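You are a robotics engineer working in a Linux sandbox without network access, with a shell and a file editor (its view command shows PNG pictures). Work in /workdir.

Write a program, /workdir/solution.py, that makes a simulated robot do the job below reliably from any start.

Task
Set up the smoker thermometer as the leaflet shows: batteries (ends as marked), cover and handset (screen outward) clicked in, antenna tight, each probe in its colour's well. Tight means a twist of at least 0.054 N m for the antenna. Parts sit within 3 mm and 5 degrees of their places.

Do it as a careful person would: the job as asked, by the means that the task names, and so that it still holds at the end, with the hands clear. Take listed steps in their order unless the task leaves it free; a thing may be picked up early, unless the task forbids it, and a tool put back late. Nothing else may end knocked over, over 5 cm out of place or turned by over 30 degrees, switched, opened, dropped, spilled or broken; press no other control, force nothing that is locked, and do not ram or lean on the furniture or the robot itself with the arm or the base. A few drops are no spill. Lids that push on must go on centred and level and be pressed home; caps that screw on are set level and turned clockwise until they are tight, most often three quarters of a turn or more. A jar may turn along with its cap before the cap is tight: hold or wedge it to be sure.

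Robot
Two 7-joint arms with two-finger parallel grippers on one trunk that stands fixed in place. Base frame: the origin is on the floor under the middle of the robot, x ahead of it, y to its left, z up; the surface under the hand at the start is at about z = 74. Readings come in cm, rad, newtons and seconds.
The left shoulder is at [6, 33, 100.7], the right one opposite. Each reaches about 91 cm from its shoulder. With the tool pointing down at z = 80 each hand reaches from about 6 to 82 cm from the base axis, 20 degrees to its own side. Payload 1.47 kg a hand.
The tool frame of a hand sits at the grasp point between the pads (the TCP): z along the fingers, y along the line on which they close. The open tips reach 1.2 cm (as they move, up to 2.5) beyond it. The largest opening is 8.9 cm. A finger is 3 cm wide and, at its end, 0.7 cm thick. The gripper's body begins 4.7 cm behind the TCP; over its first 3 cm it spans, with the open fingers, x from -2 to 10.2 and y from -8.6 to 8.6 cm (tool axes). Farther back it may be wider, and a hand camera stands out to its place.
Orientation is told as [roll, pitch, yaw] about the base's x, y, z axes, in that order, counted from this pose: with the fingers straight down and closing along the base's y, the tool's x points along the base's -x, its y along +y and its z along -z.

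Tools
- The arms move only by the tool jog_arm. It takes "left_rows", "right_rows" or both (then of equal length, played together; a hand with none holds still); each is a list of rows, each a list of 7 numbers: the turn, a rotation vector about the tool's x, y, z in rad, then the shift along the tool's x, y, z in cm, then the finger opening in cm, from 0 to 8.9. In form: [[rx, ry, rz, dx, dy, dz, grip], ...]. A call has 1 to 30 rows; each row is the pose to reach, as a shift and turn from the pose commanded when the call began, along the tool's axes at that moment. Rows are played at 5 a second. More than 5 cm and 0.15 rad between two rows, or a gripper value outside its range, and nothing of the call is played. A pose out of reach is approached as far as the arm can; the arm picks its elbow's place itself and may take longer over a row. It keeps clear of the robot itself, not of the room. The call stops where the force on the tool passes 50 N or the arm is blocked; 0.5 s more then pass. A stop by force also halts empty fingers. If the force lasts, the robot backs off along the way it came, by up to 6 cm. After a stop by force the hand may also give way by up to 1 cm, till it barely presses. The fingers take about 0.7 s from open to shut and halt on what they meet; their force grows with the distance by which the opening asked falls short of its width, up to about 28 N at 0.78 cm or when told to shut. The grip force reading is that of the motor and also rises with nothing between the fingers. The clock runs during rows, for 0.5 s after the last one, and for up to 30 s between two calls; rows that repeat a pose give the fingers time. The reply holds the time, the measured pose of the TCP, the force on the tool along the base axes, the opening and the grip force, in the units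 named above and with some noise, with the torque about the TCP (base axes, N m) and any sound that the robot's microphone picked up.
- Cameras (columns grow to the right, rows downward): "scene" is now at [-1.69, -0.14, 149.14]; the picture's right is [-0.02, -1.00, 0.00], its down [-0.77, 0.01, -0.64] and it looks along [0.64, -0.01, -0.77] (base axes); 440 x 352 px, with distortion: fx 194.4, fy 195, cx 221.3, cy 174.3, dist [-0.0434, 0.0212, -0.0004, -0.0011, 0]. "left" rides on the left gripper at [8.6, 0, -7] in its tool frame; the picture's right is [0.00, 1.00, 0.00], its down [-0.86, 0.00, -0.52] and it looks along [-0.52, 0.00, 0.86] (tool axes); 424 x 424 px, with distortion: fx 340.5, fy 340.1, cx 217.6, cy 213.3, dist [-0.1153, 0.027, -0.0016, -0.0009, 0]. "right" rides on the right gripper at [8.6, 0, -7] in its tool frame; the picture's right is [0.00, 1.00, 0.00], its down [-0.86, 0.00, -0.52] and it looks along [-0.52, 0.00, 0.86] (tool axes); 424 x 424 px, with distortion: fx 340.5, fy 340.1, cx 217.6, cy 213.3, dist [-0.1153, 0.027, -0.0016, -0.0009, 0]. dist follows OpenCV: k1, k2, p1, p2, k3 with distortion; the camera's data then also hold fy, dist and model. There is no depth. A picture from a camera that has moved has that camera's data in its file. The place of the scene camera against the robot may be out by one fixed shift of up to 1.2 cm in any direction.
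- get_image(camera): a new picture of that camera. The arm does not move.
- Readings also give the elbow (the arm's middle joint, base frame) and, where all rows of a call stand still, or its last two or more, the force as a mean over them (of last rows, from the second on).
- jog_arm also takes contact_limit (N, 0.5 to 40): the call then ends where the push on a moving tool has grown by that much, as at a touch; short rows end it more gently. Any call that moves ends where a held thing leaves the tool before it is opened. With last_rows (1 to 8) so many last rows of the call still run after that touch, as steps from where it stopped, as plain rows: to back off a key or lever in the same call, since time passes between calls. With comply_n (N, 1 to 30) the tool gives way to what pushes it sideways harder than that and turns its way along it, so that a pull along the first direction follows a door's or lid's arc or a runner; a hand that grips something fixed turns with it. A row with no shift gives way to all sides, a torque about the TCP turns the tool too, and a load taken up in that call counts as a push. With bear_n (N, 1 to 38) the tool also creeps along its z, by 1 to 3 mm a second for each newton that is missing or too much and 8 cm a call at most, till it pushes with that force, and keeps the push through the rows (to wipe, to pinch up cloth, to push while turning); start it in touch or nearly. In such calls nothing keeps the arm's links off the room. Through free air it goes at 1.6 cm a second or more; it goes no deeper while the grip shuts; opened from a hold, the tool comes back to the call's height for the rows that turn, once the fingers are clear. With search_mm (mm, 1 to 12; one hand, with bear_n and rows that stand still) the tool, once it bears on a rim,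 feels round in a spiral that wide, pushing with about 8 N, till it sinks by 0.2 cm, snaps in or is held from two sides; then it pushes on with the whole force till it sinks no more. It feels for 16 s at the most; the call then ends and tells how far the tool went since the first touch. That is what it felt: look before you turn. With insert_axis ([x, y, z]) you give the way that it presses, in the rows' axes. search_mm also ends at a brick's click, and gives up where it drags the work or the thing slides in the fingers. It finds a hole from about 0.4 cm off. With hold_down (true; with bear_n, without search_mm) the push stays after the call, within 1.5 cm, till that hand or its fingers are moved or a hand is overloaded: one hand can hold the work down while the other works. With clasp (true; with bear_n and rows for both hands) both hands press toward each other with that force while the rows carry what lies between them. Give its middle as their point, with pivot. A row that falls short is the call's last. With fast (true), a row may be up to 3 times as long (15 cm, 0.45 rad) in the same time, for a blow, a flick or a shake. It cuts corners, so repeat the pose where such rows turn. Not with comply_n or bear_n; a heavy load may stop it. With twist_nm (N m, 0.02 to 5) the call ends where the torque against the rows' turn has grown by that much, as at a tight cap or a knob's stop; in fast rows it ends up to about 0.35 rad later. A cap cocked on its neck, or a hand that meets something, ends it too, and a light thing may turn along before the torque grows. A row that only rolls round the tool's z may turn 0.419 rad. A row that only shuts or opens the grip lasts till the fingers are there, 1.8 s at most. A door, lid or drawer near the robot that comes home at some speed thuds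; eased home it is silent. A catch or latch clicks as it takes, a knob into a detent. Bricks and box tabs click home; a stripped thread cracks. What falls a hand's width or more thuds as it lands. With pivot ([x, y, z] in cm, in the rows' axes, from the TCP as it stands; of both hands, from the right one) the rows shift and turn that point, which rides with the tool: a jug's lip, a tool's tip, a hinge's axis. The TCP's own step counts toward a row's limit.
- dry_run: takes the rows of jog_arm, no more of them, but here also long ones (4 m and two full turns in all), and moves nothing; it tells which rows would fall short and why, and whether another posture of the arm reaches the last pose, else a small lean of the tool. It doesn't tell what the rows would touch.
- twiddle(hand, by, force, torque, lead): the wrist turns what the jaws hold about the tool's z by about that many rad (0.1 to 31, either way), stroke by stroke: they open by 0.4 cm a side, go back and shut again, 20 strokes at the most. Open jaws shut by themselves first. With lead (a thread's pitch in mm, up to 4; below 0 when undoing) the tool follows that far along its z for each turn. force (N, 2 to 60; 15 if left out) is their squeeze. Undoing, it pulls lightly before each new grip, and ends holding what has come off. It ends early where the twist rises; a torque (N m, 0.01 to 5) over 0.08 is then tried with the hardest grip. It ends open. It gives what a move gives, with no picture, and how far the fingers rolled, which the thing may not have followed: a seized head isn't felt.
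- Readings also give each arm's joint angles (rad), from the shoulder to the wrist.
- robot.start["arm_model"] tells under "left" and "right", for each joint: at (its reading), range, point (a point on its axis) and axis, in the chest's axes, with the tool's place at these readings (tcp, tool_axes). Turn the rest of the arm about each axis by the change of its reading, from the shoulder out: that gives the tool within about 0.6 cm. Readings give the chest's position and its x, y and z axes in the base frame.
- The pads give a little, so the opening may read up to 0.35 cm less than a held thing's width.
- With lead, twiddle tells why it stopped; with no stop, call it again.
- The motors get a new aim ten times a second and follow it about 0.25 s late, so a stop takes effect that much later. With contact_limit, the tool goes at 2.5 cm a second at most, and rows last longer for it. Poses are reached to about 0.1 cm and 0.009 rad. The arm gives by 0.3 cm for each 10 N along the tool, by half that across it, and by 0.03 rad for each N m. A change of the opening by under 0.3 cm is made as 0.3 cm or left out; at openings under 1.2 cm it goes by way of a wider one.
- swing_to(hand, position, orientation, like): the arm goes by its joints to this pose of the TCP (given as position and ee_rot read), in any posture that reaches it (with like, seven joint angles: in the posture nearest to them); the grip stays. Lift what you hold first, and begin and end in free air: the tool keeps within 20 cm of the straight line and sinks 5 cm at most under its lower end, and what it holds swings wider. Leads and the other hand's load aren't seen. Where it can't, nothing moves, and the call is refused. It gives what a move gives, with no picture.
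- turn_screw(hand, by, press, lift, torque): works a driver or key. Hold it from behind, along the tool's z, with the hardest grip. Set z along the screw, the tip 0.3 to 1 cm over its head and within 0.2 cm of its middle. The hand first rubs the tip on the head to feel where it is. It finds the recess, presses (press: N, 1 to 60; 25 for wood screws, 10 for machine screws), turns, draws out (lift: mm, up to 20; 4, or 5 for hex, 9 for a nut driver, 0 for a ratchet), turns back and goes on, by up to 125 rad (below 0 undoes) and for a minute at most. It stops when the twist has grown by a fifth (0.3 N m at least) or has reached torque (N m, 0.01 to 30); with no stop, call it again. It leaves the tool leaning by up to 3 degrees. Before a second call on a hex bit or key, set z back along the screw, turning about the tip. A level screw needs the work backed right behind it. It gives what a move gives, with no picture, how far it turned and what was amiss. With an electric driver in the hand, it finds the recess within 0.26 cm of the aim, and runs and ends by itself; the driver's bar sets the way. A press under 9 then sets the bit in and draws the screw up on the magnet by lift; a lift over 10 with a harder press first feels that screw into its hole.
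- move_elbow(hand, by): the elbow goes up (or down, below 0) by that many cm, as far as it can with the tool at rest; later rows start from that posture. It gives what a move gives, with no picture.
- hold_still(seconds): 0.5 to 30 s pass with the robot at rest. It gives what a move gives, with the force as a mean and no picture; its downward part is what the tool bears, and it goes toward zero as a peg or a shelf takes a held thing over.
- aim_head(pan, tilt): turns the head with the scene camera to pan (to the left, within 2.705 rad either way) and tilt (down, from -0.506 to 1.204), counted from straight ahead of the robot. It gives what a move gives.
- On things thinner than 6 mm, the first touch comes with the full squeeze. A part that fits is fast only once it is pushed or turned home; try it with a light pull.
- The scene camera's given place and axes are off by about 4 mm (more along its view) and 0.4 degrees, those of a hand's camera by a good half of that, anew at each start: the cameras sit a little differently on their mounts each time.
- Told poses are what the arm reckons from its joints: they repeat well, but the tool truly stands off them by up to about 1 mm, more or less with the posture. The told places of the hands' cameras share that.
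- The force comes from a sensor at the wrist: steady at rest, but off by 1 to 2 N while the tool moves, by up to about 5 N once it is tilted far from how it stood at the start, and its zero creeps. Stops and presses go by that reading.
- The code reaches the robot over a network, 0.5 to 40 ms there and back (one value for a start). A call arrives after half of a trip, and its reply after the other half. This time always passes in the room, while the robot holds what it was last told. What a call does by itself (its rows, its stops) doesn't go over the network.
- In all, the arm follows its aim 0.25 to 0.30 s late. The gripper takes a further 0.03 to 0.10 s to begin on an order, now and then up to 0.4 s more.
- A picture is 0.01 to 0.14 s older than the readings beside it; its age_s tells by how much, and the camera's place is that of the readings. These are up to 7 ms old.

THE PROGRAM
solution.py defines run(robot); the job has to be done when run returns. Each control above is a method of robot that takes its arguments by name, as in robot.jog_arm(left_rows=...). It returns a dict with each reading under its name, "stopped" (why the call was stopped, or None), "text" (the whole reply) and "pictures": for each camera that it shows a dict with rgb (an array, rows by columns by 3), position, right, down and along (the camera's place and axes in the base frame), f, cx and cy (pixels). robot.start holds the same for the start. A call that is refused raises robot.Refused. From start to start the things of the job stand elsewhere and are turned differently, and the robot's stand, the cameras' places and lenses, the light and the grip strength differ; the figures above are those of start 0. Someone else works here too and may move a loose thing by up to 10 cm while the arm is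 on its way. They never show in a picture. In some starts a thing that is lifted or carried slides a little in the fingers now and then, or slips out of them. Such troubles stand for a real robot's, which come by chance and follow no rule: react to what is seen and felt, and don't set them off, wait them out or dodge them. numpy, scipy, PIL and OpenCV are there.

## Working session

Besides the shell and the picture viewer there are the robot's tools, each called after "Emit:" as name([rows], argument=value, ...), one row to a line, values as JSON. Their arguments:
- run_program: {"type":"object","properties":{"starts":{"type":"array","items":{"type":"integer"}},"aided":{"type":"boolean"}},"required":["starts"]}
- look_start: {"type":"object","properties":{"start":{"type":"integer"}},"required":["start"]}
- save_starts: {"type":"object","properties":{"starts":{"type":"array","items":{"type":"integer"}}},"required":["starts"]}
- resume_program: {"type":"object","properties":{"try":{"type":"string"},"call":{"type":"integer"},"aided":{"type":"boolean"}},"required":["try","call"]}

Start 0 reads:
time_s: 0.0
left_position: [39.94, 23.45, 104.36]
left_ee_rot: [0.0, 0.0, 0.0]
left_force: [0.0, 0.0, 0.0]
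left_torque: [0.0, 0.0, 0.0]
left_grip_width: 8.88
left_finger_force: 0.0
left_joint angles: [1.162, -0.592, -0.682, 2.22, -0.365, 1.414, -2.513]
left_elbow: [3.89, 46.2, 127.31]
right_position: [45.94, -65.67, 110.01]
right_ee_rot: [0.0, 0.002, -0.002]
right_force: [0.0, 0.0, 0.0]
right_torque: [0.0, 0.0, 0.0]
right_grip_width: 8.88
right_finger_force: 0.1
right_joint angles: [-0.363, 0.152, -0.361, 1.485, 0.054, 1.515, 2.419]
right_elbow: [13.99, -37.99, 128.89]
chest position: [-0.01, -0.0, 100.72]
chest axes: [[1.0, 0.0, 0.0], [0.0, 1.0, 0.0], [0.0, 0.0, 1.0]]
head pan, tilt: [-0.016, 0.88]
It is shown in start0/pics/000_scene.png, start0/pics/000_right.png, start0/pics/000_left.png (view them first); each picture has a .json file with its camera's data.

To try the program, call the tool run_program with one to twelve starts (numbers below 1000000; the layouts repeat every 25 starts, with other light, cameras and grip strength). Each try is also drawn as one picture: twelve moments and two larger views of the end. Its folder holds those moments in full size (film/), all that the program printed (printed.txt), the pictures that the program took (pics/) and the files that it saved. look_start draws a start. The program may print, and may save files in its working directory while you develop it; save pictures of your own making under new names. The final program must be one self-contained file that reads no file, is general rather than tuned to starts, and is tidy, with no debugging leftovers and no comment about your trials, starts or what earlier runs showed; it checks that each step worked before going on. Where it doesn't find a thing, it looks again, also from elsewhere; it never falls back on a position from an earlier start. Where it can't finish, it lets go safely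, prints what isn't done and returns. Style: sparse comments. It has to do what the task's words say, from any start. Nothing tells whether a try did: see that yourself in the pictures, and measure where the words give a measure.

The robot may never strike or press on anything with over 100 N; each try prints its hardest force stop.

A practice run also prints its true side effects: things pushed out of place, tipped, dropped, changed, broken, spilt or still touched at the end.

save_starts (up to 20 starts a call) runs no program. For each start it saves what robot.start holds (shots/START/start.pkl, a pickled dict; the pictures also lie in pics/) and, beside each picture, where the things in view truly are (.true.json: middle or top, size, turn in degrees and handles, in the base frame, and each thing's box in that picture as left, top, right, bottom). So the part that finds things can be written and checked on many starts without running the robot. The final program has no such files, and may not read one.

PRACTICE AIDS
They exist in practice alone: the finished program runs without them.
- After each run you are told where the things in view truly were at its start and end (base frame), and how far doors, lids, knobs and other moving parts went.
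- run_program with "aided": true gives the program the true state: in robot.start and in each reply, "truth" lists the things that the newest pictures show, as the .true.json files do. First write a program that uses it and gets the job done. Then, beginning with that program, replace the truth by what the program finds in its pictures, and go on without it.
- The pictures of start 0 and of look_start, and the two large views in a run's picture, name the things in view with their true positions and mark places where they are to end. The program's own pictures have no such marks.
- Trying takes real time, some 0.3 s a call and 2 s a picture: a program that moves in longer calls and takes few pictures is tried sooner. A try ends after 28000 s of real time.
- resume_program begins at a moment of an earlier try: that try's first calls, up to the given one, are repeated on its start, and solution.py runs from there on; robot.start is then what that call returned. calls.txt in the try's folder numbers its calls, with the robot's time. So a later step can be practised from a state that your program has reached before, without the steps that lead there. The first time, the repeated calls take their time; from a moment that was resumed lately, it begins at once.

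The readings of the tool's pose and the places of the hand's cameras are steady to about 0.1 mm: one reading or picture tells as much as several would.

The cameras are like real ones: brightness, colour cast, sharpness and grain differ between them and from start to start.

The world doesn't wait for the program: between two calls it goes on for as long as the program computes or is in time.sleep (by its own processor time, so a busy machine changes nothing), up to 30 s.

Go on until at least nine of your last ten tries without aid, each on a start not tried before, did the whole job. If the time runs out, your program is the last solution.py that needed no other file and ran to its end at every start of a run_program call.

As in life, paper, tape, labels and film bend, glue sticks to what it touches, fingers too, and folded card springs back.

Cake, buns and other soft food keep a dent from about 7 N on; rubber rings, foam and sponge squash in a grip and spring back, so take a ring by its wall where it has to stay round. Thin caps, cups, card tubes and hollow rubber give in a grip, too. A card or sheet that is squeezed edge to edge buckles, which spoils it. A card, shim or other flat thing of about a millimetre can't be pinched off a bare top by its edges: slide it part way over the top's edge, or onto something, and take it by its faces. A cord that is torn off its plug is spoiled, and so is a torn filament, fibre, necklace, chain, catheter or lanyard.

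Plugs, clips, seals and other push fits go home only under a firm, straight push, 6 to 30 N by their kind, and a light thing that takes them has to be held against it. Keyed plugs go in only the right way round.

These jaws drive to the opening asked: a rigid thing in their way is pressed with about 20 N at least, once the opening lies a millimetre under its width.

```bash
cd /workdir; ls -laR . | head -50; cat start0/pics/*.json; nproc; free -g; python3 -c "import cv2, scipy, numpy; print(cv2.__version__, scipy.__version__, numpy.__version__)"
```

```text
.:
total 16
drwxr-xr-x  4 agent agent 4096 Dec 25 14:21 .
drwxr-xr-x 22 root  root  4096 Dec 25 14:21 ..
drwxr-xr-x  2 agent agent 4096 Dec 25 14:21 pics
drwxr-xr-x  3 agent agent 4096 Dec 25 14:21 start0

./pics:
total 8
drwxr-xr-x 2 agent agent 4096 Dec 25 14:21 .
drwxr-xr-x 4 agent agent 4096 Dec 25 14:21 ..

./start0:
total 12
drwxr-xr-x 3 agent agent 4096 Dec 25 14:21 .
drwxr-xr-x 4 agent agent 4096 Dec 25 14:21 ..
drwxr-xr-x 2 agent agent 4096 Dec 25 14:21 pics

./start0/pics:
total 736
drwxr-xr-x 2 agent agent   4096 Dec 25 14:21 .
drwxr-xr-x 3 agent agent   4096 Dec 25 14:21 ..
-rw-r--r-- 1 agent agent    272 Jan  1  1970 000_left.json
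-rw-r--r-- 1 agent agent 255719 Jan  1  1970 000_left.png
-rw-r--r-- 1 agent agent    270 Jan  1  1970 000_right.json
-rw-r--r-- 1 agent agent 256098 Jan  1  1970 000_right.png
-rw-r--r-- 1 agent agent    276 Jan  1  1970 000_scene.json
-rw-r--r-- 1 agent agent 213693 Jan  1  1970 000_scene.png
{"position": [31.42, 23.44, 111.43], "right": [-0.0009, 1.0, 0.0032], "down": [0.8565, -0.001, 0.5163], "along": [0.5163, 0.0032, -0.8564], "f": 340.5, "cx": 217.6, "cy": 213.3, "fy": 340.1, "dist": [-0.1153, 0.027, -0.0016, -0.0009, 0], "model": "radial", "age_s": 0.075}{"position": [37.32, -65.7, 117.08], "right": [0.0004, 1.0, 0.0031], "down": [0.8567, -0.002, 0.5159], "along": [0.5159, 0.0025, -0.8567], "f": 340.5, "cx": 217.6, "cy": 213.3, "fy": 340.1, "dist": [-0.1153, 0.027, -0.0016, -0.0009, 0], "model": "radial", "age_s": 0.09}{"position": [-1.69, -0.14, 149.14], "right": [-0.0163, -0.9999, 0.0], "down": [-0.7707, 0.0126, -0.6371], "along": [0.637, -0.0104, -0.7708], "f": 194.4, "cx": 221.3, "cy": 174.3, "fy": 195.0, "dist": [-0.0434, 0.0212, -0.0004, -0.0011, 0], "model": "radial", "age_s": 0.094}2
               total        used        free      shared  buff/cache   available
Mem:               3           0           3           0           0           3
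Swap:              0           0           0
4.12.0 1.16.1 2.3.5
```

View /workdir/start0/pics/000_scene.png

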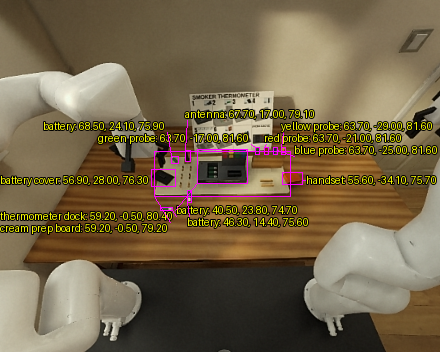

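View /workdir/start0/pics/000_left.png

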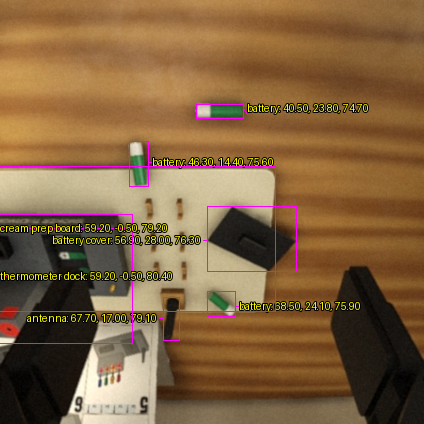

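View /workdir/start0/pics/000_right.png

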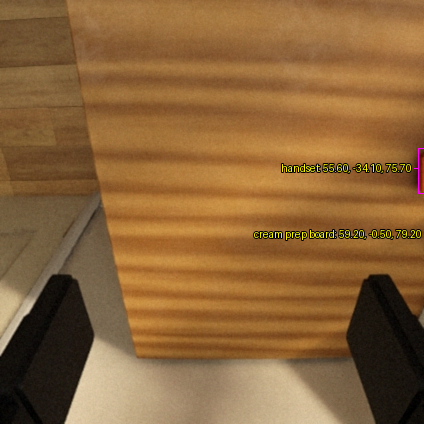

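Emit:
save_starts(starts=[0,1,2,3,4,5,6,7,8,9,10,11,12,13,14,15,16,17,18,19])

```text
shots/0: start.pkl, pics/000_scene.true.json, pics/000_right.true.json, pics/000_left.true.json
shots/1: start.pkl, pics/000_scene.true.json, pics/000_right.true.json, pics/000_left.true.json
shots/2: start.pkl, pics/000_scene.true.json, pics/000_right.true.json, pics/000_left.true.json
shots/3: start.pkl, pics/000_scene.true.json, pics/000_right.true.json, pics/000_left.true.json
shots/4: start.pkl, pics/000_scene.true.json, pics/000_right.true.json, pics/000_left.true.json
shots/5: start.pkl, pics/000_scene.true.json, pics/000_right.true.json, pics/000_left.true.json
shots/6: start.pkl, pics/000_scene.true.json, pics/000_right.true.json, pics/000_left.true.json
shots/7: start.pkl, pics/000_scene.true.json, pics/000_right.true.json, pics/000_left.true.json
shots/8: start.pkl, pics/000_scene.true.json, pics/000_right.true.json, pics/000_left.true.json
shots/9: start.pkl, pics/000_scene.true.json, pics/000_right.true.json, pics/000_left.true.json
shots/10: start.pkl, pics/000_scene.true.json, pics/000_right.true.json, pics/000_left.true.json
shots/11: start.pkl, pics/000_scene.true.json, pics/000_right.true.json, pics/000_left.true.json
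shots/12: start.pkl, pics/000_scene.true.json, pics/000_right.true.json, pics/000_left.true.json
shots/13: start.pkl, pics/000_scene.true.json, pics/000_right.true.json, pics/000_left.true.json
shots/14: start.pkl, pics/000_scene.true.json, pics/000_right.true.json, pics/000_left.true.json
shots/15: start.pkl, pics/000_scene.true.json, pics/000_right.true.json, pics/000_left.true.json
shots/16: start.pkl, pics/000_scene.true.json, pics/000_right.true.json, pics/000_left.true.json
shots/17: start.pkl, pics/000_scene.true.json, pics/000_right.true.json, pics/000_left.true.json
shots/18: start.pkl, pics/000_scene.true.json, pics/000_right.true.json, pics/000_left.true.json
shots/19: start.pkl, pics/000_scene.true.json, pics/000_right.true.json, pics/000_left.true.json
```

Emit:
look_start(start=1)

```text
time_s: 0.0
left_position: [37.51, 11.14, 111.35]
left_ee_rot: [0.002, 0.002, 0.0]
left_force: [0.0, 0.0, 0.0]
left_torque: [0.0, 0.0, 0.0]
left_grip_width: 8.87
left_finger_force: 0.1
left_joint angles: [0.897, -0.316, -0.236, 1.93, -0.073, 1.52, -2.464]
left_elbow: [4.3, 37.11, 130.11]
right_position: [39.95, -23.36, 110.91]
right_ee_rot: [0.002, 0.002, -0.004]
right_force: [0.0, 0.0, 0.0]
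right_torque: [0.0, 0.0, 0.0]
right_grip_width: 8.87
right_finger_force: 0.0
right_joint angles: [1.358, -0.641, -0.737, 2.012, -0.414, 1.63, -2.435]
right_elbow: [6.41, -47.8, 126.5]
chest position: [-0.01, 0.01, 100.72]
chest axes: [[1.0, 0.0004, 0.0], [-0.0004, 1.0, 0.0], [0.0, 0.0, 1.0]]
head pan, tilt: [-0.103, 0.902]
pictures: runs/002_start1/pics/000_scene.png, runs/002_start1/pics/000_right.png, runs/002_start1/pics/000_left.png
```

```bash
cd /workdir; cat shots/0/pics/000_scene.true.json; echo; cat shots/0/pics/000_left.true.json; echo; python3 -c "
import pickle
d=pickle.load(open('shots/0/start.pkl','rb'))
for k,v in d.items():
    if k=='pictures':
        for c,p in v.items(): print(c,{a:(b if a!='rgb' else b.shape) for a,b in p.items()})
    else: print(k,':',v)
"
```

```text
{"time_s": 0.0, "things": [{"name": "red probe", "centre": [63.7, -21.0, 81.6], "size": [1.5, 1.5, 12.1], "yaw": -90.0, "tilt": 0, "foot_top_z": [75.6, 87.7], "box": [264, 147, 268, 154]}, {"name": "yellow probe", "centre": [63.7, -29.0, 81.6], "size": [1.5, 1.5, 12.1], "yaw": -90.0, "tilt": 0, "foot_top_z": [75.6, 87.7], "box": [281, 147, 285, 154]}, {"name": "green probe", "centre": [63.7, -17.0, 81.6], "size": [1.5, 1.5, 12.1], "yaw": -90.0, "tilt": 0, "foot_top_z": [75.6, 87.7], "box": [255, 147, 259, 154]}, {"name": "blue probe", "centre": [63.7, -25.0, 81.6], "size": [1.5, 1.5, 12.1], "yaw": -90.0, "tilt": 0, "foot_top_z": [75.6, 87.7], "box": [273, 147, 277, 154]}, {"name": "battery", "centre": [40.5, 23.8, 74.7], "size": [5.0, 1.4, 1.4], "yaw": -90.0, "tilt": 109, "foot_top_z": [73.8, 75.6], "box": [160, 207, 172, 210]}, {"name": "battery", "centre": [46.3, 14.4, 75.6], "size": [5.0, 1.4, 1.4], "yaw": -172.0, "tilt": 24, "foot_top_z": [73.9, 77.3], "box": [187, 190, 191, 202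]}, {"name": "battery", "centre": [68.5, 24.1, 75.9], "size": [5.0, 1.4, 1.4], "yaw": 41.0, "tilt": 11, "foot_top_z": [75.1, 76.8], "box": [171, 156, 178, 163]}, {"name": "battery cover", "centre": [56.9, 28.0, 76.3], "size": [6.0, 10.0, 2.2], "yaw": 148.0, "tilt": 0, "foot_top_z": [75.2, 77.4], "box": [151, 169, 175, 186]}, {"name": "antenna", "centre": [67.7, 17.0, 79.1], "size": [1.8, 1.8, 7.8], "yaw": -90.0, "tilt": 0, "foot_top_z": [75.2, 83.0], "box": [185, 150, 190, 161]}, {"name": "handset", "centre": [55.6, -34.1, 75.7], "size": [5.6, 1.8, 7.8], "yaw": 15.0, "tilt": 99, "foot_top_z": [74.0, 77.3], "box": [282, 172, 302, 184]}, {"name": "thermometer dock", "centre": [59.2, -0.5, 80.4], "size": [23.0, 12.0, 10.5], "yaw": -90.0, "tilt": 0, "foot_top_z": [75.2, 85.7], "box": [197, 149, 247, 183]}, {"name": "cream prep board", "centre": [59.2, -0.5, 79.2], "size": [62.0, 24.0, 10.4], "yaw": -90.0, "tilt": 0, "foot_top_z": [74.0, 84.4], "box": [154, 151, 290, 196]}]}
{"time_s": 0.0, "things": [{"name": "red probe", "centre": [63.7, -21.0, 81.6], "size": [1.5, 1.5, 12.1], "yaw": -90.0, "tilt": 0, "foot_top_z": [75.6, 87.7]}, {"name": "yellow probe", "centre": [63.7, -29.0, 81.6], "size": [1.5, 1.5, 12.1], "yaw": -90.0, "tilt": 0, "foot_top_z": [75.6, 87.7]}, {"name": "green probe", "centre": [63.7, -17.0, 81.6], "size": [1.5, 1.5, 12.1], "yaw": -90.0, "tilt": 0, "foot_top_z": [75.6, 87.7]}, {"name": "blue probe", "centre": [63.7, -25.0, 81.6], "size": [1.5, 1.5, 12.1], "yaw": -90.0, "tilt": 0, "foot_top_z": [75.6, 87.7]}, {"name": "battery", "centre": [40.5, 23.8, 74.7], "size": [5.0, 1.4, 1.4], "yaw": -90.0, "tilt": 109, "foot_top_z": [73.8, 75.6], "box": [196, 104, 243, 118]}, {"name": "battery", "centre": [46.3, 14.4, 75.6], "size": [5.0, 1.4, 1.4], "yaw": -172.0, "tilt":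 24, "foot_top_z": [73.9, 77.3], "box": [129, 141, 148, 186]}, {"name": "battery", "centre": [68.5, 24.1, 75.9], "size": [5.0, 1.4, 1.4], "yaw": 41.0, "tilt": 11, "foot_top_z": [75.1, 76.8], "box": [207, 291, 235, 316]}, {"name": "battery cover", "centre": [56.9, 28.0, 76.3], "size": [6.0, 10.0, 2.2], "yaw": 148.0, "tilt": 0, "foot_top_z": [75.2, 77.4], "box": [207, 206, 296, 271]}, {"name": "antenna", "centre": [67.7, 17.0, 79.1], "size": [1.8, 1.8, 7.8], "yaw": -90.0, "tilt": 0, "foot_top_z": [75.2, 83.0], "box": [163, 297, 179, 340]}, {"name": "handset", "centre": [55.6, -34.1, 75.7], "size": [5.6, 1.8, 7.8], "yaw": 15.0, "tilt": 99, "foot_top_z": [74.0, 77.3]}, {"name": "thermometer dock", "centre": [59.2, -0.5, 80.4], "size": [23.0, 12.0, 10.5], "yaw": -90.0, "tilt": 0, "foot_top_z": [75.2, 85.7], "box": [-10, 214, 132, 343]}, {"name": "cream prep board", "centre": [59.2, -0.5, 79.2], "size": [62.0, 24.0, 10.4], "yaw": -90.0, "tilt": 0, "foot_top_z": [74.0, 84.4], "box": [-10, 166, 275, 311]}]}
stopped : None
text : time_s: 0.0
left_position: [39.94, 23.45, 104.36]
left_ee_rot: [0.0, 0.0, 0.0]
left_force: [0.0, 0.0, 0.0]
left_torque: [0.0, 0.0, 0.0]
left_grip_width: 8.88
left_finger_force: 0.0
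left_joint angles: [1.162, -0.592, -0.682, 2.22, -0.365, 1.414, -2.513]
left_elbow: [3.89, 46.2, 127.31]
right_position: [45.94, -65.67, 110.01]
right_ee_rot: [0.0, 0.002, -0.002]
right_force: [0.0, 0.0, 0.0]
right_torque: [0.0, 0.0, 0.0]
right_grip_width: 8.88
right_finger_force: 0.1
right_joint angles: [-0.363, 0.152, -0.361, 1.485, 0.054, 1.515, 2.419]
right_elbow: [13.99, -37.99, 128.89]
chest position: [-0.01, -0.0, 100.72]
chest axes: [[1.0, 0.0, 0.0], [0.0, 1.0, 0.0], [0.0, 0.0, 1.0]]
head pan, tilt: [-0.016, 0.88]
time_s : 0.0
left_position : [39.94, 23.45, 104.36]
left_ee_rot : [0.0, 0.0, 0.0]
left_force : [0.0, 0.0, 0.0]
left_torque : [0.0, 0.0, 0.0]
left_grip_width : 8.88
left_finger_force : 0.0
left_joint angles : [1.162, -0.592, -0.682, 2.22, -0.365, 1.414, -2.513]
left_elbow : [3.89, 46.2, 127.31]
right_position : [45.94, -65.67, 110.01]
right_ee_rot : [0.0, 0.002, -0.002]
right_force : [0.0, 0.0, 0.0]
right_torque : [0.0, 0.0, 0.0]
right_grip_width : 8.88
right_finger_force : 0.1
right_joint angles : [-0.363, 0.152, -0.361, 1.485, 0.054, 1.515, 2.419]
right_elbow : [13.99, -37.99, 128.89]
chest position : [-0.01, -0.0, 100.72]
chest axes : [[1.0, 0.0, 0.0], [0.0, 1.0, 0.0], [0.0, 0.0, 1.0]]
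head pan, tilt : [-0.016, 0.88]
scene {'position': array([-1.6900e+00, -1.4000e-01,  1.4914e+02]), 'right': array([-0.0163, -0.9999,  0.    ]), 'down': array([-0.7707,  0.0126, -0.6371]), 'along': array([ 0.637 , -0.0104, -0.7708]), 'f': 194.4, 'cx': 221.3, 'cy': 174.3, 'fy': 195.0, 'dist': array([-0.0434,  0.0212, -0.0004, -0.0011,  0.    ]), 'model': 'radial', 'age_s': 0.094, 'rgb': (352, 440, 3)}
right {'position': array([ 37.32, -65.7 , 117.08]), 'right': array([4.0e-04, 1.0e+00, 3.1e-03]), 'down': array([ 0.8567, -0.002 ,  0.5159]), 'along': array([ 0.5159,  0.0025, -0.8567]), 'f': 340.5, 'cx': 217.6, 'cy': 213.3, 'fy': 340.1, 'dist': array([-0.1153,  0.027 , -0.0016, -0.0009,  0.    ]), 'model': 'radial', 'age_s': 0.09, 'rgb': (424, 424, 3)}
left {'position': array([ 31.42,  23.44, 111.43]), 'right': array([-9.0e-04,  1.0e+00,  3.2e-03]), 'down': array([ 0.8565, -0.001 ,  0.5163]), 'along': array([ 0.5163,  0.0032, -0.8564]), 'f': 340.5, 'cx': 217.6, 'cy': 213.3, 'fy': 340.1, 'dist': array([-0.1153,  0.027 , -0.0016, -0.0009,  0.    ]), 'model': 'radial', 'age_s': 0.075, 'rgb': (424, 424, 3)}
arm_model : {'left': {'at': [1.16204, -0.59149, -0.68225, 2.21988, -0.36408, 1.41389, -2.51293], 'range': [[-3.05433, 3.05433], [-2.02458, 2.05949], [-3.05433, 3.05433], [-0.05236, 3.15905], [-3.05433, 3.05433], [-1.65806, 3.10669], [-3.05433, 3.05433]], 'point': [[6.0, 33.0, 0.0], [6.0, 33.0, 0.0], [-0.49, 47.99, 24.32], [3.89, 46.2, 26.59], [33.79, 27.88, 28.37], [33.79, 27.88, 28.37], [39.93, 23.42, 18.66]], 'axis': [[0.0, 0.0, -1.0], [0.9176, 0.3975, 0.0], [0.2216, -0.5117, -0.8301], [0.5041, 0.7888, -0.3516], [-0.7989, 0.5806, 0.157], [0.5879, 0.8089, 0.0001], [0.0006, -0.0006, 1.0]], 'slides': [False, False, False, False, False, False, False], 'tcp': [39.92, 23.43, 3.68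], 'tool_axes': [[-1.0, -0.0002, 0.0006], [-0.0002, 1.0, 0.0006], [-0.0006, 0.0006, -1.0]]}, 'right': {'at': [-0.36338, 0.15254, -0.36093, 1.48493, 0.05341, 1.51477, 2.41903], 'range': [[-3.05433, 3.05433], [-2.02458, 2.05949], [-3.05433, 3.05433], [-0.05236, 3.15905], [-3.05433, 3.05433], [-1.65806, 3.10669], [-3.05433, 3.05433]], 'point': [[6.0, -33.0, 0.0], [6.0, -33.0, 0.0], [10.16, -34.58, 28.96], [14.04, -38.04, 28.21], [40.28, -60.66, 33.99], [40.28, -60.66, 33.99], [45.96, -65.68, 24.29]], 'axis': [[0.0, 0.0, 1.0], [0.3554, 0.9347, 0.0], [0.1421, -0.054, 0.9884], [0.6587, 0.7505, -0.0537], [0.7483, -0.6609, -0.0568], [0.6619, 0.7496, -0.0004], [-0.001, 0.0003, -1.0]], 'slides': [False, False, False, False, False, False, False], 'tcp': [45.95, -65.68, 9.31], 'tool_axes': [[-1.0, 0.0009, 0.001], [0.0009, 1.0, 0.0003], [-0.001, 0.0003, -1.0]]}}
```

```bash
cd /workdir; mkdir -p v; python3 -c "
from PIL import Image
ims=[Image.open(f'shots/{i}/pics/000_scene.png').crop((110,70,350,240)).resize((720,510),Image.LANCZOS) for i in range(6)]
W=Image.new('RGB',(1440,1530))
for i,m in enumerate(ims): W.paste(m,((i%2)*720,(i//2)*510))
W.save('v/a.png')
"
```

```text
(no output)
```

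View /workdir/v/a.png

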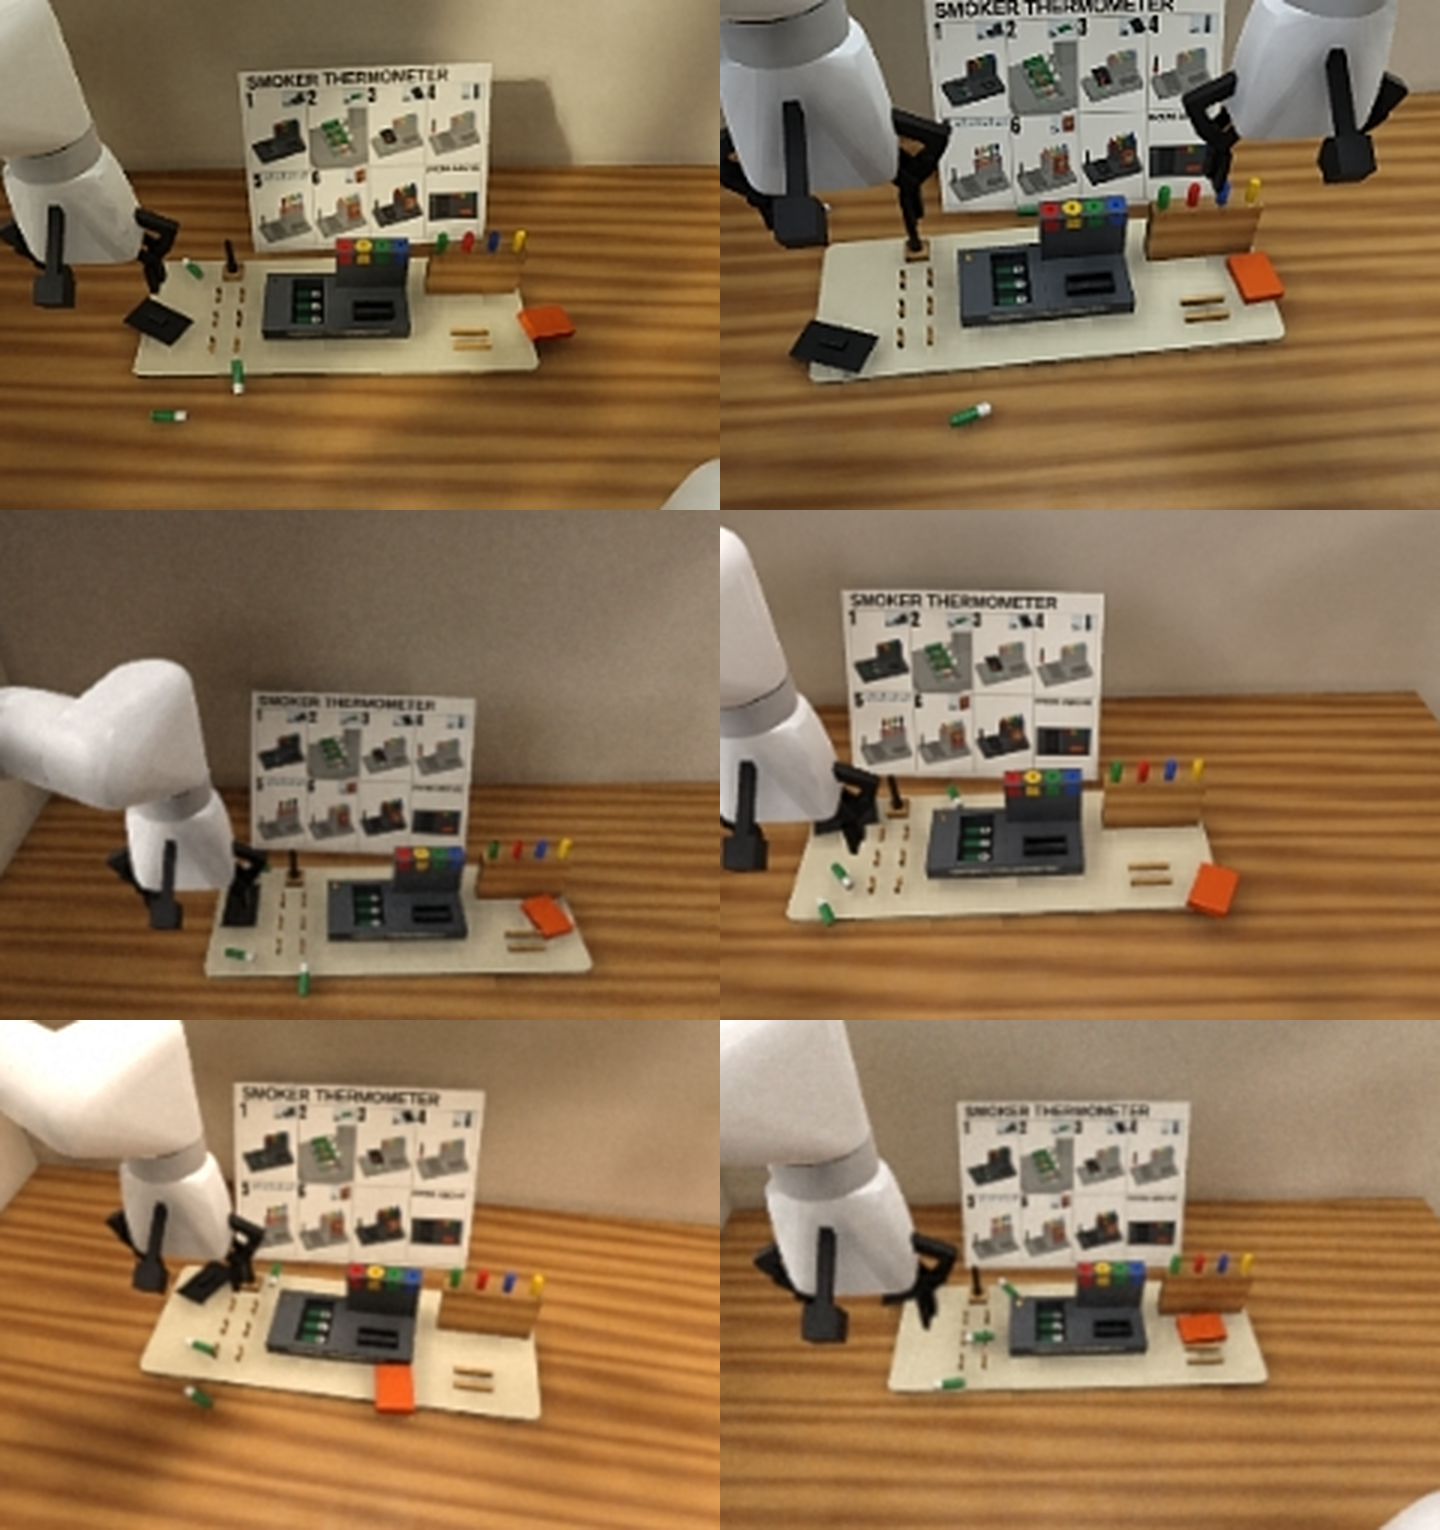

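```bash
cd /workdir; cat > tools_truth.py <<'E'
import json,glob,numpy as np,pickle,sys
for s in range(25):
    try: d=pickle.load(open(f'shots/{s}/start.pkl','rb'))
    except: continue
    th={}
    allth=[]
    for c in ['scene','left','right']:
        for t in json.load(open(f'shots/{s}/pics/000_{c}.true.json'))['things']:
            k=(t['name'],tuple(t['centre']))
            if k not in th: th[k]=t
    dock=[t for t in th.values() if t['name']=='thermometer dock'][0]
    a=np.radians(dock['yaw']+90); R=np.array([[np.cos(a),-np.sin(a)],[np.sin(a),np.cos(a)]])
    print('== start',s,'dock',dock['centre'],dock['yaw'],'L',d['left_position'],'R',d['right_position'])
    for t in th.values():
        if t['name'] in('thermometer dock',): continue
        if s>1 and ('probe' in t['name'] or 'board' in t['name'] or 'antenna' in t['name']): continue
        p=R.T@(np.array(t['centre'][:2])-dock['centre'][:2])
        print('   %-16s'%t['name'],np.round(p,1),'z %.1f'%(t['centre'][2]-dock['foot_top_z'][0]),'yaw',t['yaw']-dock['yaw']-90,'tilt',t['tilt'],np.round(np.array(t['foot_top_z'])-dock['foot_top_z'][0],1))
E
python3 tools_truth.py
```

```text
== start 0 dock [59.2, -0.5, 80.4] -90.0 L [39.94, 23.45, 104.36] R [45.94, -65.67, 110.01]
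   red probe        [  4.5 -20.5] z 6.4 yaw -90.0 tilt 0 [ 0.4 12.5]
   yellow probe     [  4.5 -28.5] z 6.4 yaw -90.0 tilt 0 [ 0.4 12.5]
   green probe      [  4.5 -16.5] z 6.4 yaw -90.0 tilt 0 [ 0.4 12.5]
   blue probe       [  4.5 -24.5] z 6.4 yaw -90.0 tilt 0 [ 0.4 12.5]
   battery          [-18.7  24.3] z -0.5 yaw -90.0 tilt 109 [-1.4  0.4]
   battery          [-12.9  14.9] z 0.4 yaw -172.0 tilt 24 [-1.3  2.1]
   battery          [ 9.3 24.6] z 0.7 yaw 41.0 tilt 11 [-0.1  1.6]
   battery cover    [-2.3 28.5] z 1.1 yaw 148.0 tilt 0 [0.  2.2]
   antenna          [ 8.5 17.5] z 3.9 yaw -90.0 tilt 0 [0.  7.8]
   handset          [ -3.6 -33.6] z 0.5 yaw 15.0 tilt 99 [-1.2  2.1]
   cream prep board [0. 0.] z 4.0 yaw -90.0 tilt 0 [-1.2  9.2]
== start 1 dock [59.2, -5.5, 80.4] -90.0 L [37.51, 11.14, 111.35] R [39.95, -23.36, 110.91]
   red probe        [  4.5 -20.5] z 6.4 yaw -90.0 tilt 0 [ 0.4 12.5]
   yellow probe     [  4.5 -28.5] z 6.4 yaw -90.0 tilt 0 [ 0.4 12.5]
   green probe      [  4.5 -16.5] z 6.4 yaw -90.0 tilt 0 [ 0.4 12.5]
   blue probe       [  4.5 -24.5] z 6.4 yaw -90.0 tilt 0 [ 0.4 12.5]
   battery          [-18.6  10.9] z -0.5 yaw -72.0 tilt 162 [-1.4  0.4]
   battery          [18.7 33.2] z -0.5 yaw -42.0 tilt 22 [-1.4  0.5]
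   battery          [15.9  0.1] z -0.5 yaw -92.0 tilt 34 [-1.5  0.5]
   battery cover    [-7.3 27.9] z 1.1 yaw -23.0 tilt 0 [0.  2.2]
   antenna          [ 8.5 17.5] z 3.9 yaw -90.0 tilt 0 [0.  7.8]
   handset          [ -2.2 -29. ] z 0.9 yaw 95.0 tilt 90 [0.  1.8]
   cream prep board [0. 0.] z 4.0 yaw -90.0 tilt 0 [-1.2  9.2]
== start 2 dock [64.2, -10.5, 80.4] -90.0 L [43.61, 15.55, 101.63] R [32.11, -63.38, 102.52]
   battery          [-13.1  15.1] z 0.3 yaw -3.0 tilt 21 [-1.3  1.9]
   battery          [-8.7 25.5] z 0.7 yaw -105.0 tilt 11 [-0.1  1.6]
   battery          [11.2 24.6] z 0.7 yaw 82.0 tilt 11 [-0.1  1.6]
   battery cover    [ 2.  26.5] z 1.1 yaw -90.0 tilt 0 [0.  2.2]
   handset          [ -1.7 -26. ] z 0.9 yaw -71.0 tilt 90 [0.  1.8]
== start 3 dock [64.2, 4.5, 80.4] -90.0 L [40.7, 21.97, 104.16] R [37.75, -57.42, 109.89]
   battery          [-5.2 23.9] z 0.7 yaw -143.0 tilt 11 [-0.1  1.6]
   battery          [-11.4  25.1] z 0.7 yaw 28.0 tilt 11 [-0.1  1.6]
   battery          [10.7  8.5] z 0.7 yaw -158.0 tilt 11 [-0.1  1.6]
   battery cover    [ 7.  25.6] z 1.1 yaw -166.0 tilt 0 [0.  2.2]
   handset          [-10.  -29.5] z 0.9 yaw -116.0 tilt 90 [0.  1.8]
== start 4 dock [59.2, 9.5, 80.4] -90.0 L [43.51, 24.37, 101.91] R [49.43, -60.87, 103.32]
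   battery          [-15.2  19.9] z -0.5 yaw 65.0 tilt 150 [-1.5  0.5]
   battery          [-6.5 22.3] z 0.7 yaw 74.0 tilt 11 [-0.1  1.6]
   battery          [10.9 13.9] z 0.7 yaw 179.0 tilt 11 [-0.1  1.6]
   battery cover    [ 7.5 25.2] z 1.1 yaw -115.0 tilt 0 [0.  2.2]
   handset          [-10.4  -9.2] z 0.9 yaw -83.0 tilt 90 [0.  1.8]Traceback (most recent call last):
  File "/workdir/tools_truth.py", line 11, in <module>
    dock=[t for t in th.values() if t['name']=='thermometer dock'][0]
         ~~~~~~~~~~~~~~~~~~~~~~~~~~~~~~~~~~~~~~~~~~~~~~~~~~~~~~~~~^^^
IndexError: list index out of range
```

Emit:
save_starts(starts=[20,21,22,23,24])

```text
shots/20: start.pkl, pics/000_scene.true.json, pics/000_right.true.json, pics/000_left.true.json
shots/21: start.pkl, pics/000_scene.true.json, pics/000_right.true.json, pics/000_left.true.json
shots/22: start.pkl, pics/000_scene.true.json, pics/000_right.true.json, pics/000_left.true.json
shots/23: start.pkl, pics/000_scene.true.json, pics/000_right.true.json, pics/000_left.true.json
shots/24: start.pkl, pics/000_scene.true.json, pics/000_right.true.json, pics/000_left.true.json
```

```bash
cd /workdir; cat shots/5/pics/000_scene.true.json | python3 -c "
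import json,sys
for t in json.load(sys.stdin)['things']: print(t)"; for i in $(seq 0 24); do python3 -c "
import json
print($i,[(t['name'],t['centre'],t['yaw']) for t in json.load(open('shots/$i/pics/000_scene.true.json'))['things'] if t['size'][0]>20])"; done
```

```text
{'name': 'battery', 'centre': [62.2, 11.2, 76.3], 'size': [5.0, 1.4, 1.4], 'yaw': 92.0, 'tilt': 1, 'foot_top_z': [75.5, 77.1], 'box': [191, 174, 201, 178]}
{'name': 'battery', 'centre': [52.7, 15.5, 75.9], 'size': [5.0, 1.4, 1.4], 'yaw': 93.0, 'tilt': 11, 'foot_top_z': [75.1, 76.8], 'box': [181, 189, 191, 193]}
{'name': 'battery', 'centre': [74.3, 6.6, 75.9], 'size': [5.0, 1.4, 1.4], 'yaw': 35.0, 'tilt': 11, 'foot_top_z': [75.1, 76.8]}
{'name': 'battery cover', 'centre': [75.0, 25.3, 75.7], 'size': [6.0, 10.0, 2.2], 'yaw': -173.0, 'tilt': 8, 'foot_top_z': [73.9, 77.5], 'box': [163, 155, 177, 166]}
{'name': 'antenna', 'centre': [72.7, 12.0, 79.1], 'size': [1.8, 1.8, 7.8], 'yaw': -90.0, 'tilt': 0, 'foot_top_z': [75.2, 83.0], 'box': [194, 152, 197, 163]}
{'name': 'handset', 'centre': [63.1, -27.1, 76.1], 'size': [5.6, 1.8, 7.8], 'yaw': 6.0, 'tilt': 90, 'foot_top_z': [75.2, 77.0], 'box': [262, 168, 279, 178]}
0 [('thermometer dock', [59.2, -0.5, 80.4], -90.0), ('cream prep board', [59.2, -0.5, 79.2], -90.0)]
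1 [('thermometer dock', [59.2, -5.5, 80.4], -90.0), ('cream prep board', [59.2, -5.5, 79.2], -90.0)]
2 [('thermometer dock', [64.2, -10.5, 80.4], -90.0)]
3 [('thermometer dock', [64.2, 4.5, 80.4], -90.0), ('cream prep board', [64.2, 4.5, 79.2], -90.0)]
4 [('thermometer dock', [59.2, 9.5, 80.4], -90.0), ('cream prep board', [59.2, 9.5, 79.2], -90.0)]
5 []
6 [('thermometer dock', [64.2, -0.5, 80.4], -90.0), ('cream prep board', [64.2, -0.5, 79.2], -90.0)]
7 []
8 [('thermometer dock', [59.2, -5.5, 80.4], -90.0), ('cream prep board', [59.2, -5.5, 79.2], -90.0)]
9 [('thermometer dock', [59.2, -0.5, 80.4], -90.0), ('cream prep board', [59.2, -0.5, 79.2], -90.0)]
10 [('thermometer dock', [59.2, -5.5, 80.4], -90.0)]
11 [('thermometer dock', [59.2, 4.5, 80.4], -90.0), ('cream prep board', [59.2, 4.5, 79.2], -90.0)]
12 []
13 [('thermometer dock', [59.2, 4.5, 80.4], -90.0), ('cream prep board', [59.2, 4.5, 79.2], -90.0)]
14 []
15 [('thermometer dock', [59.2, -0.5, 80.4], -90.0), ('cream prep board', [59.2, -0.5, 79.2], -90.0)]
16 []
17 [('thermometer dock', [59.2, -5.5, 80.4], -90.0), ('cream prep board', [59.2, -5.5, 79.2], -90.0)]
18 [('thermometer dock', [59.2, 9.5, 80.4], -90.0), ('cream prep board', [59.2, 9.5, 79.2], -90.0)]
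19 [('thermometer dock', [64.2, -0.5, 80.4], -90.0), ('cream prep board', [64.2, -0.5, 79.2], -90.0)]
20 [('thermometer dock', [64.2, 9.5, 80.4], -90.0)]
21 []
22 [('thermometer dock', [59.2, -10.5, 80.4], -90.0), ('cream prep board', [59.2, -10.5, 79.2], -90.0)]
23 [('thermometer dock', [59.2, -5.5, 80.4], -90.0), ('cream prep board', [59.2, -5.5, 79.2], -90.0)]
24 [('thermometer dock', [59.2, 9.5, 80.4], -90.0)]
```

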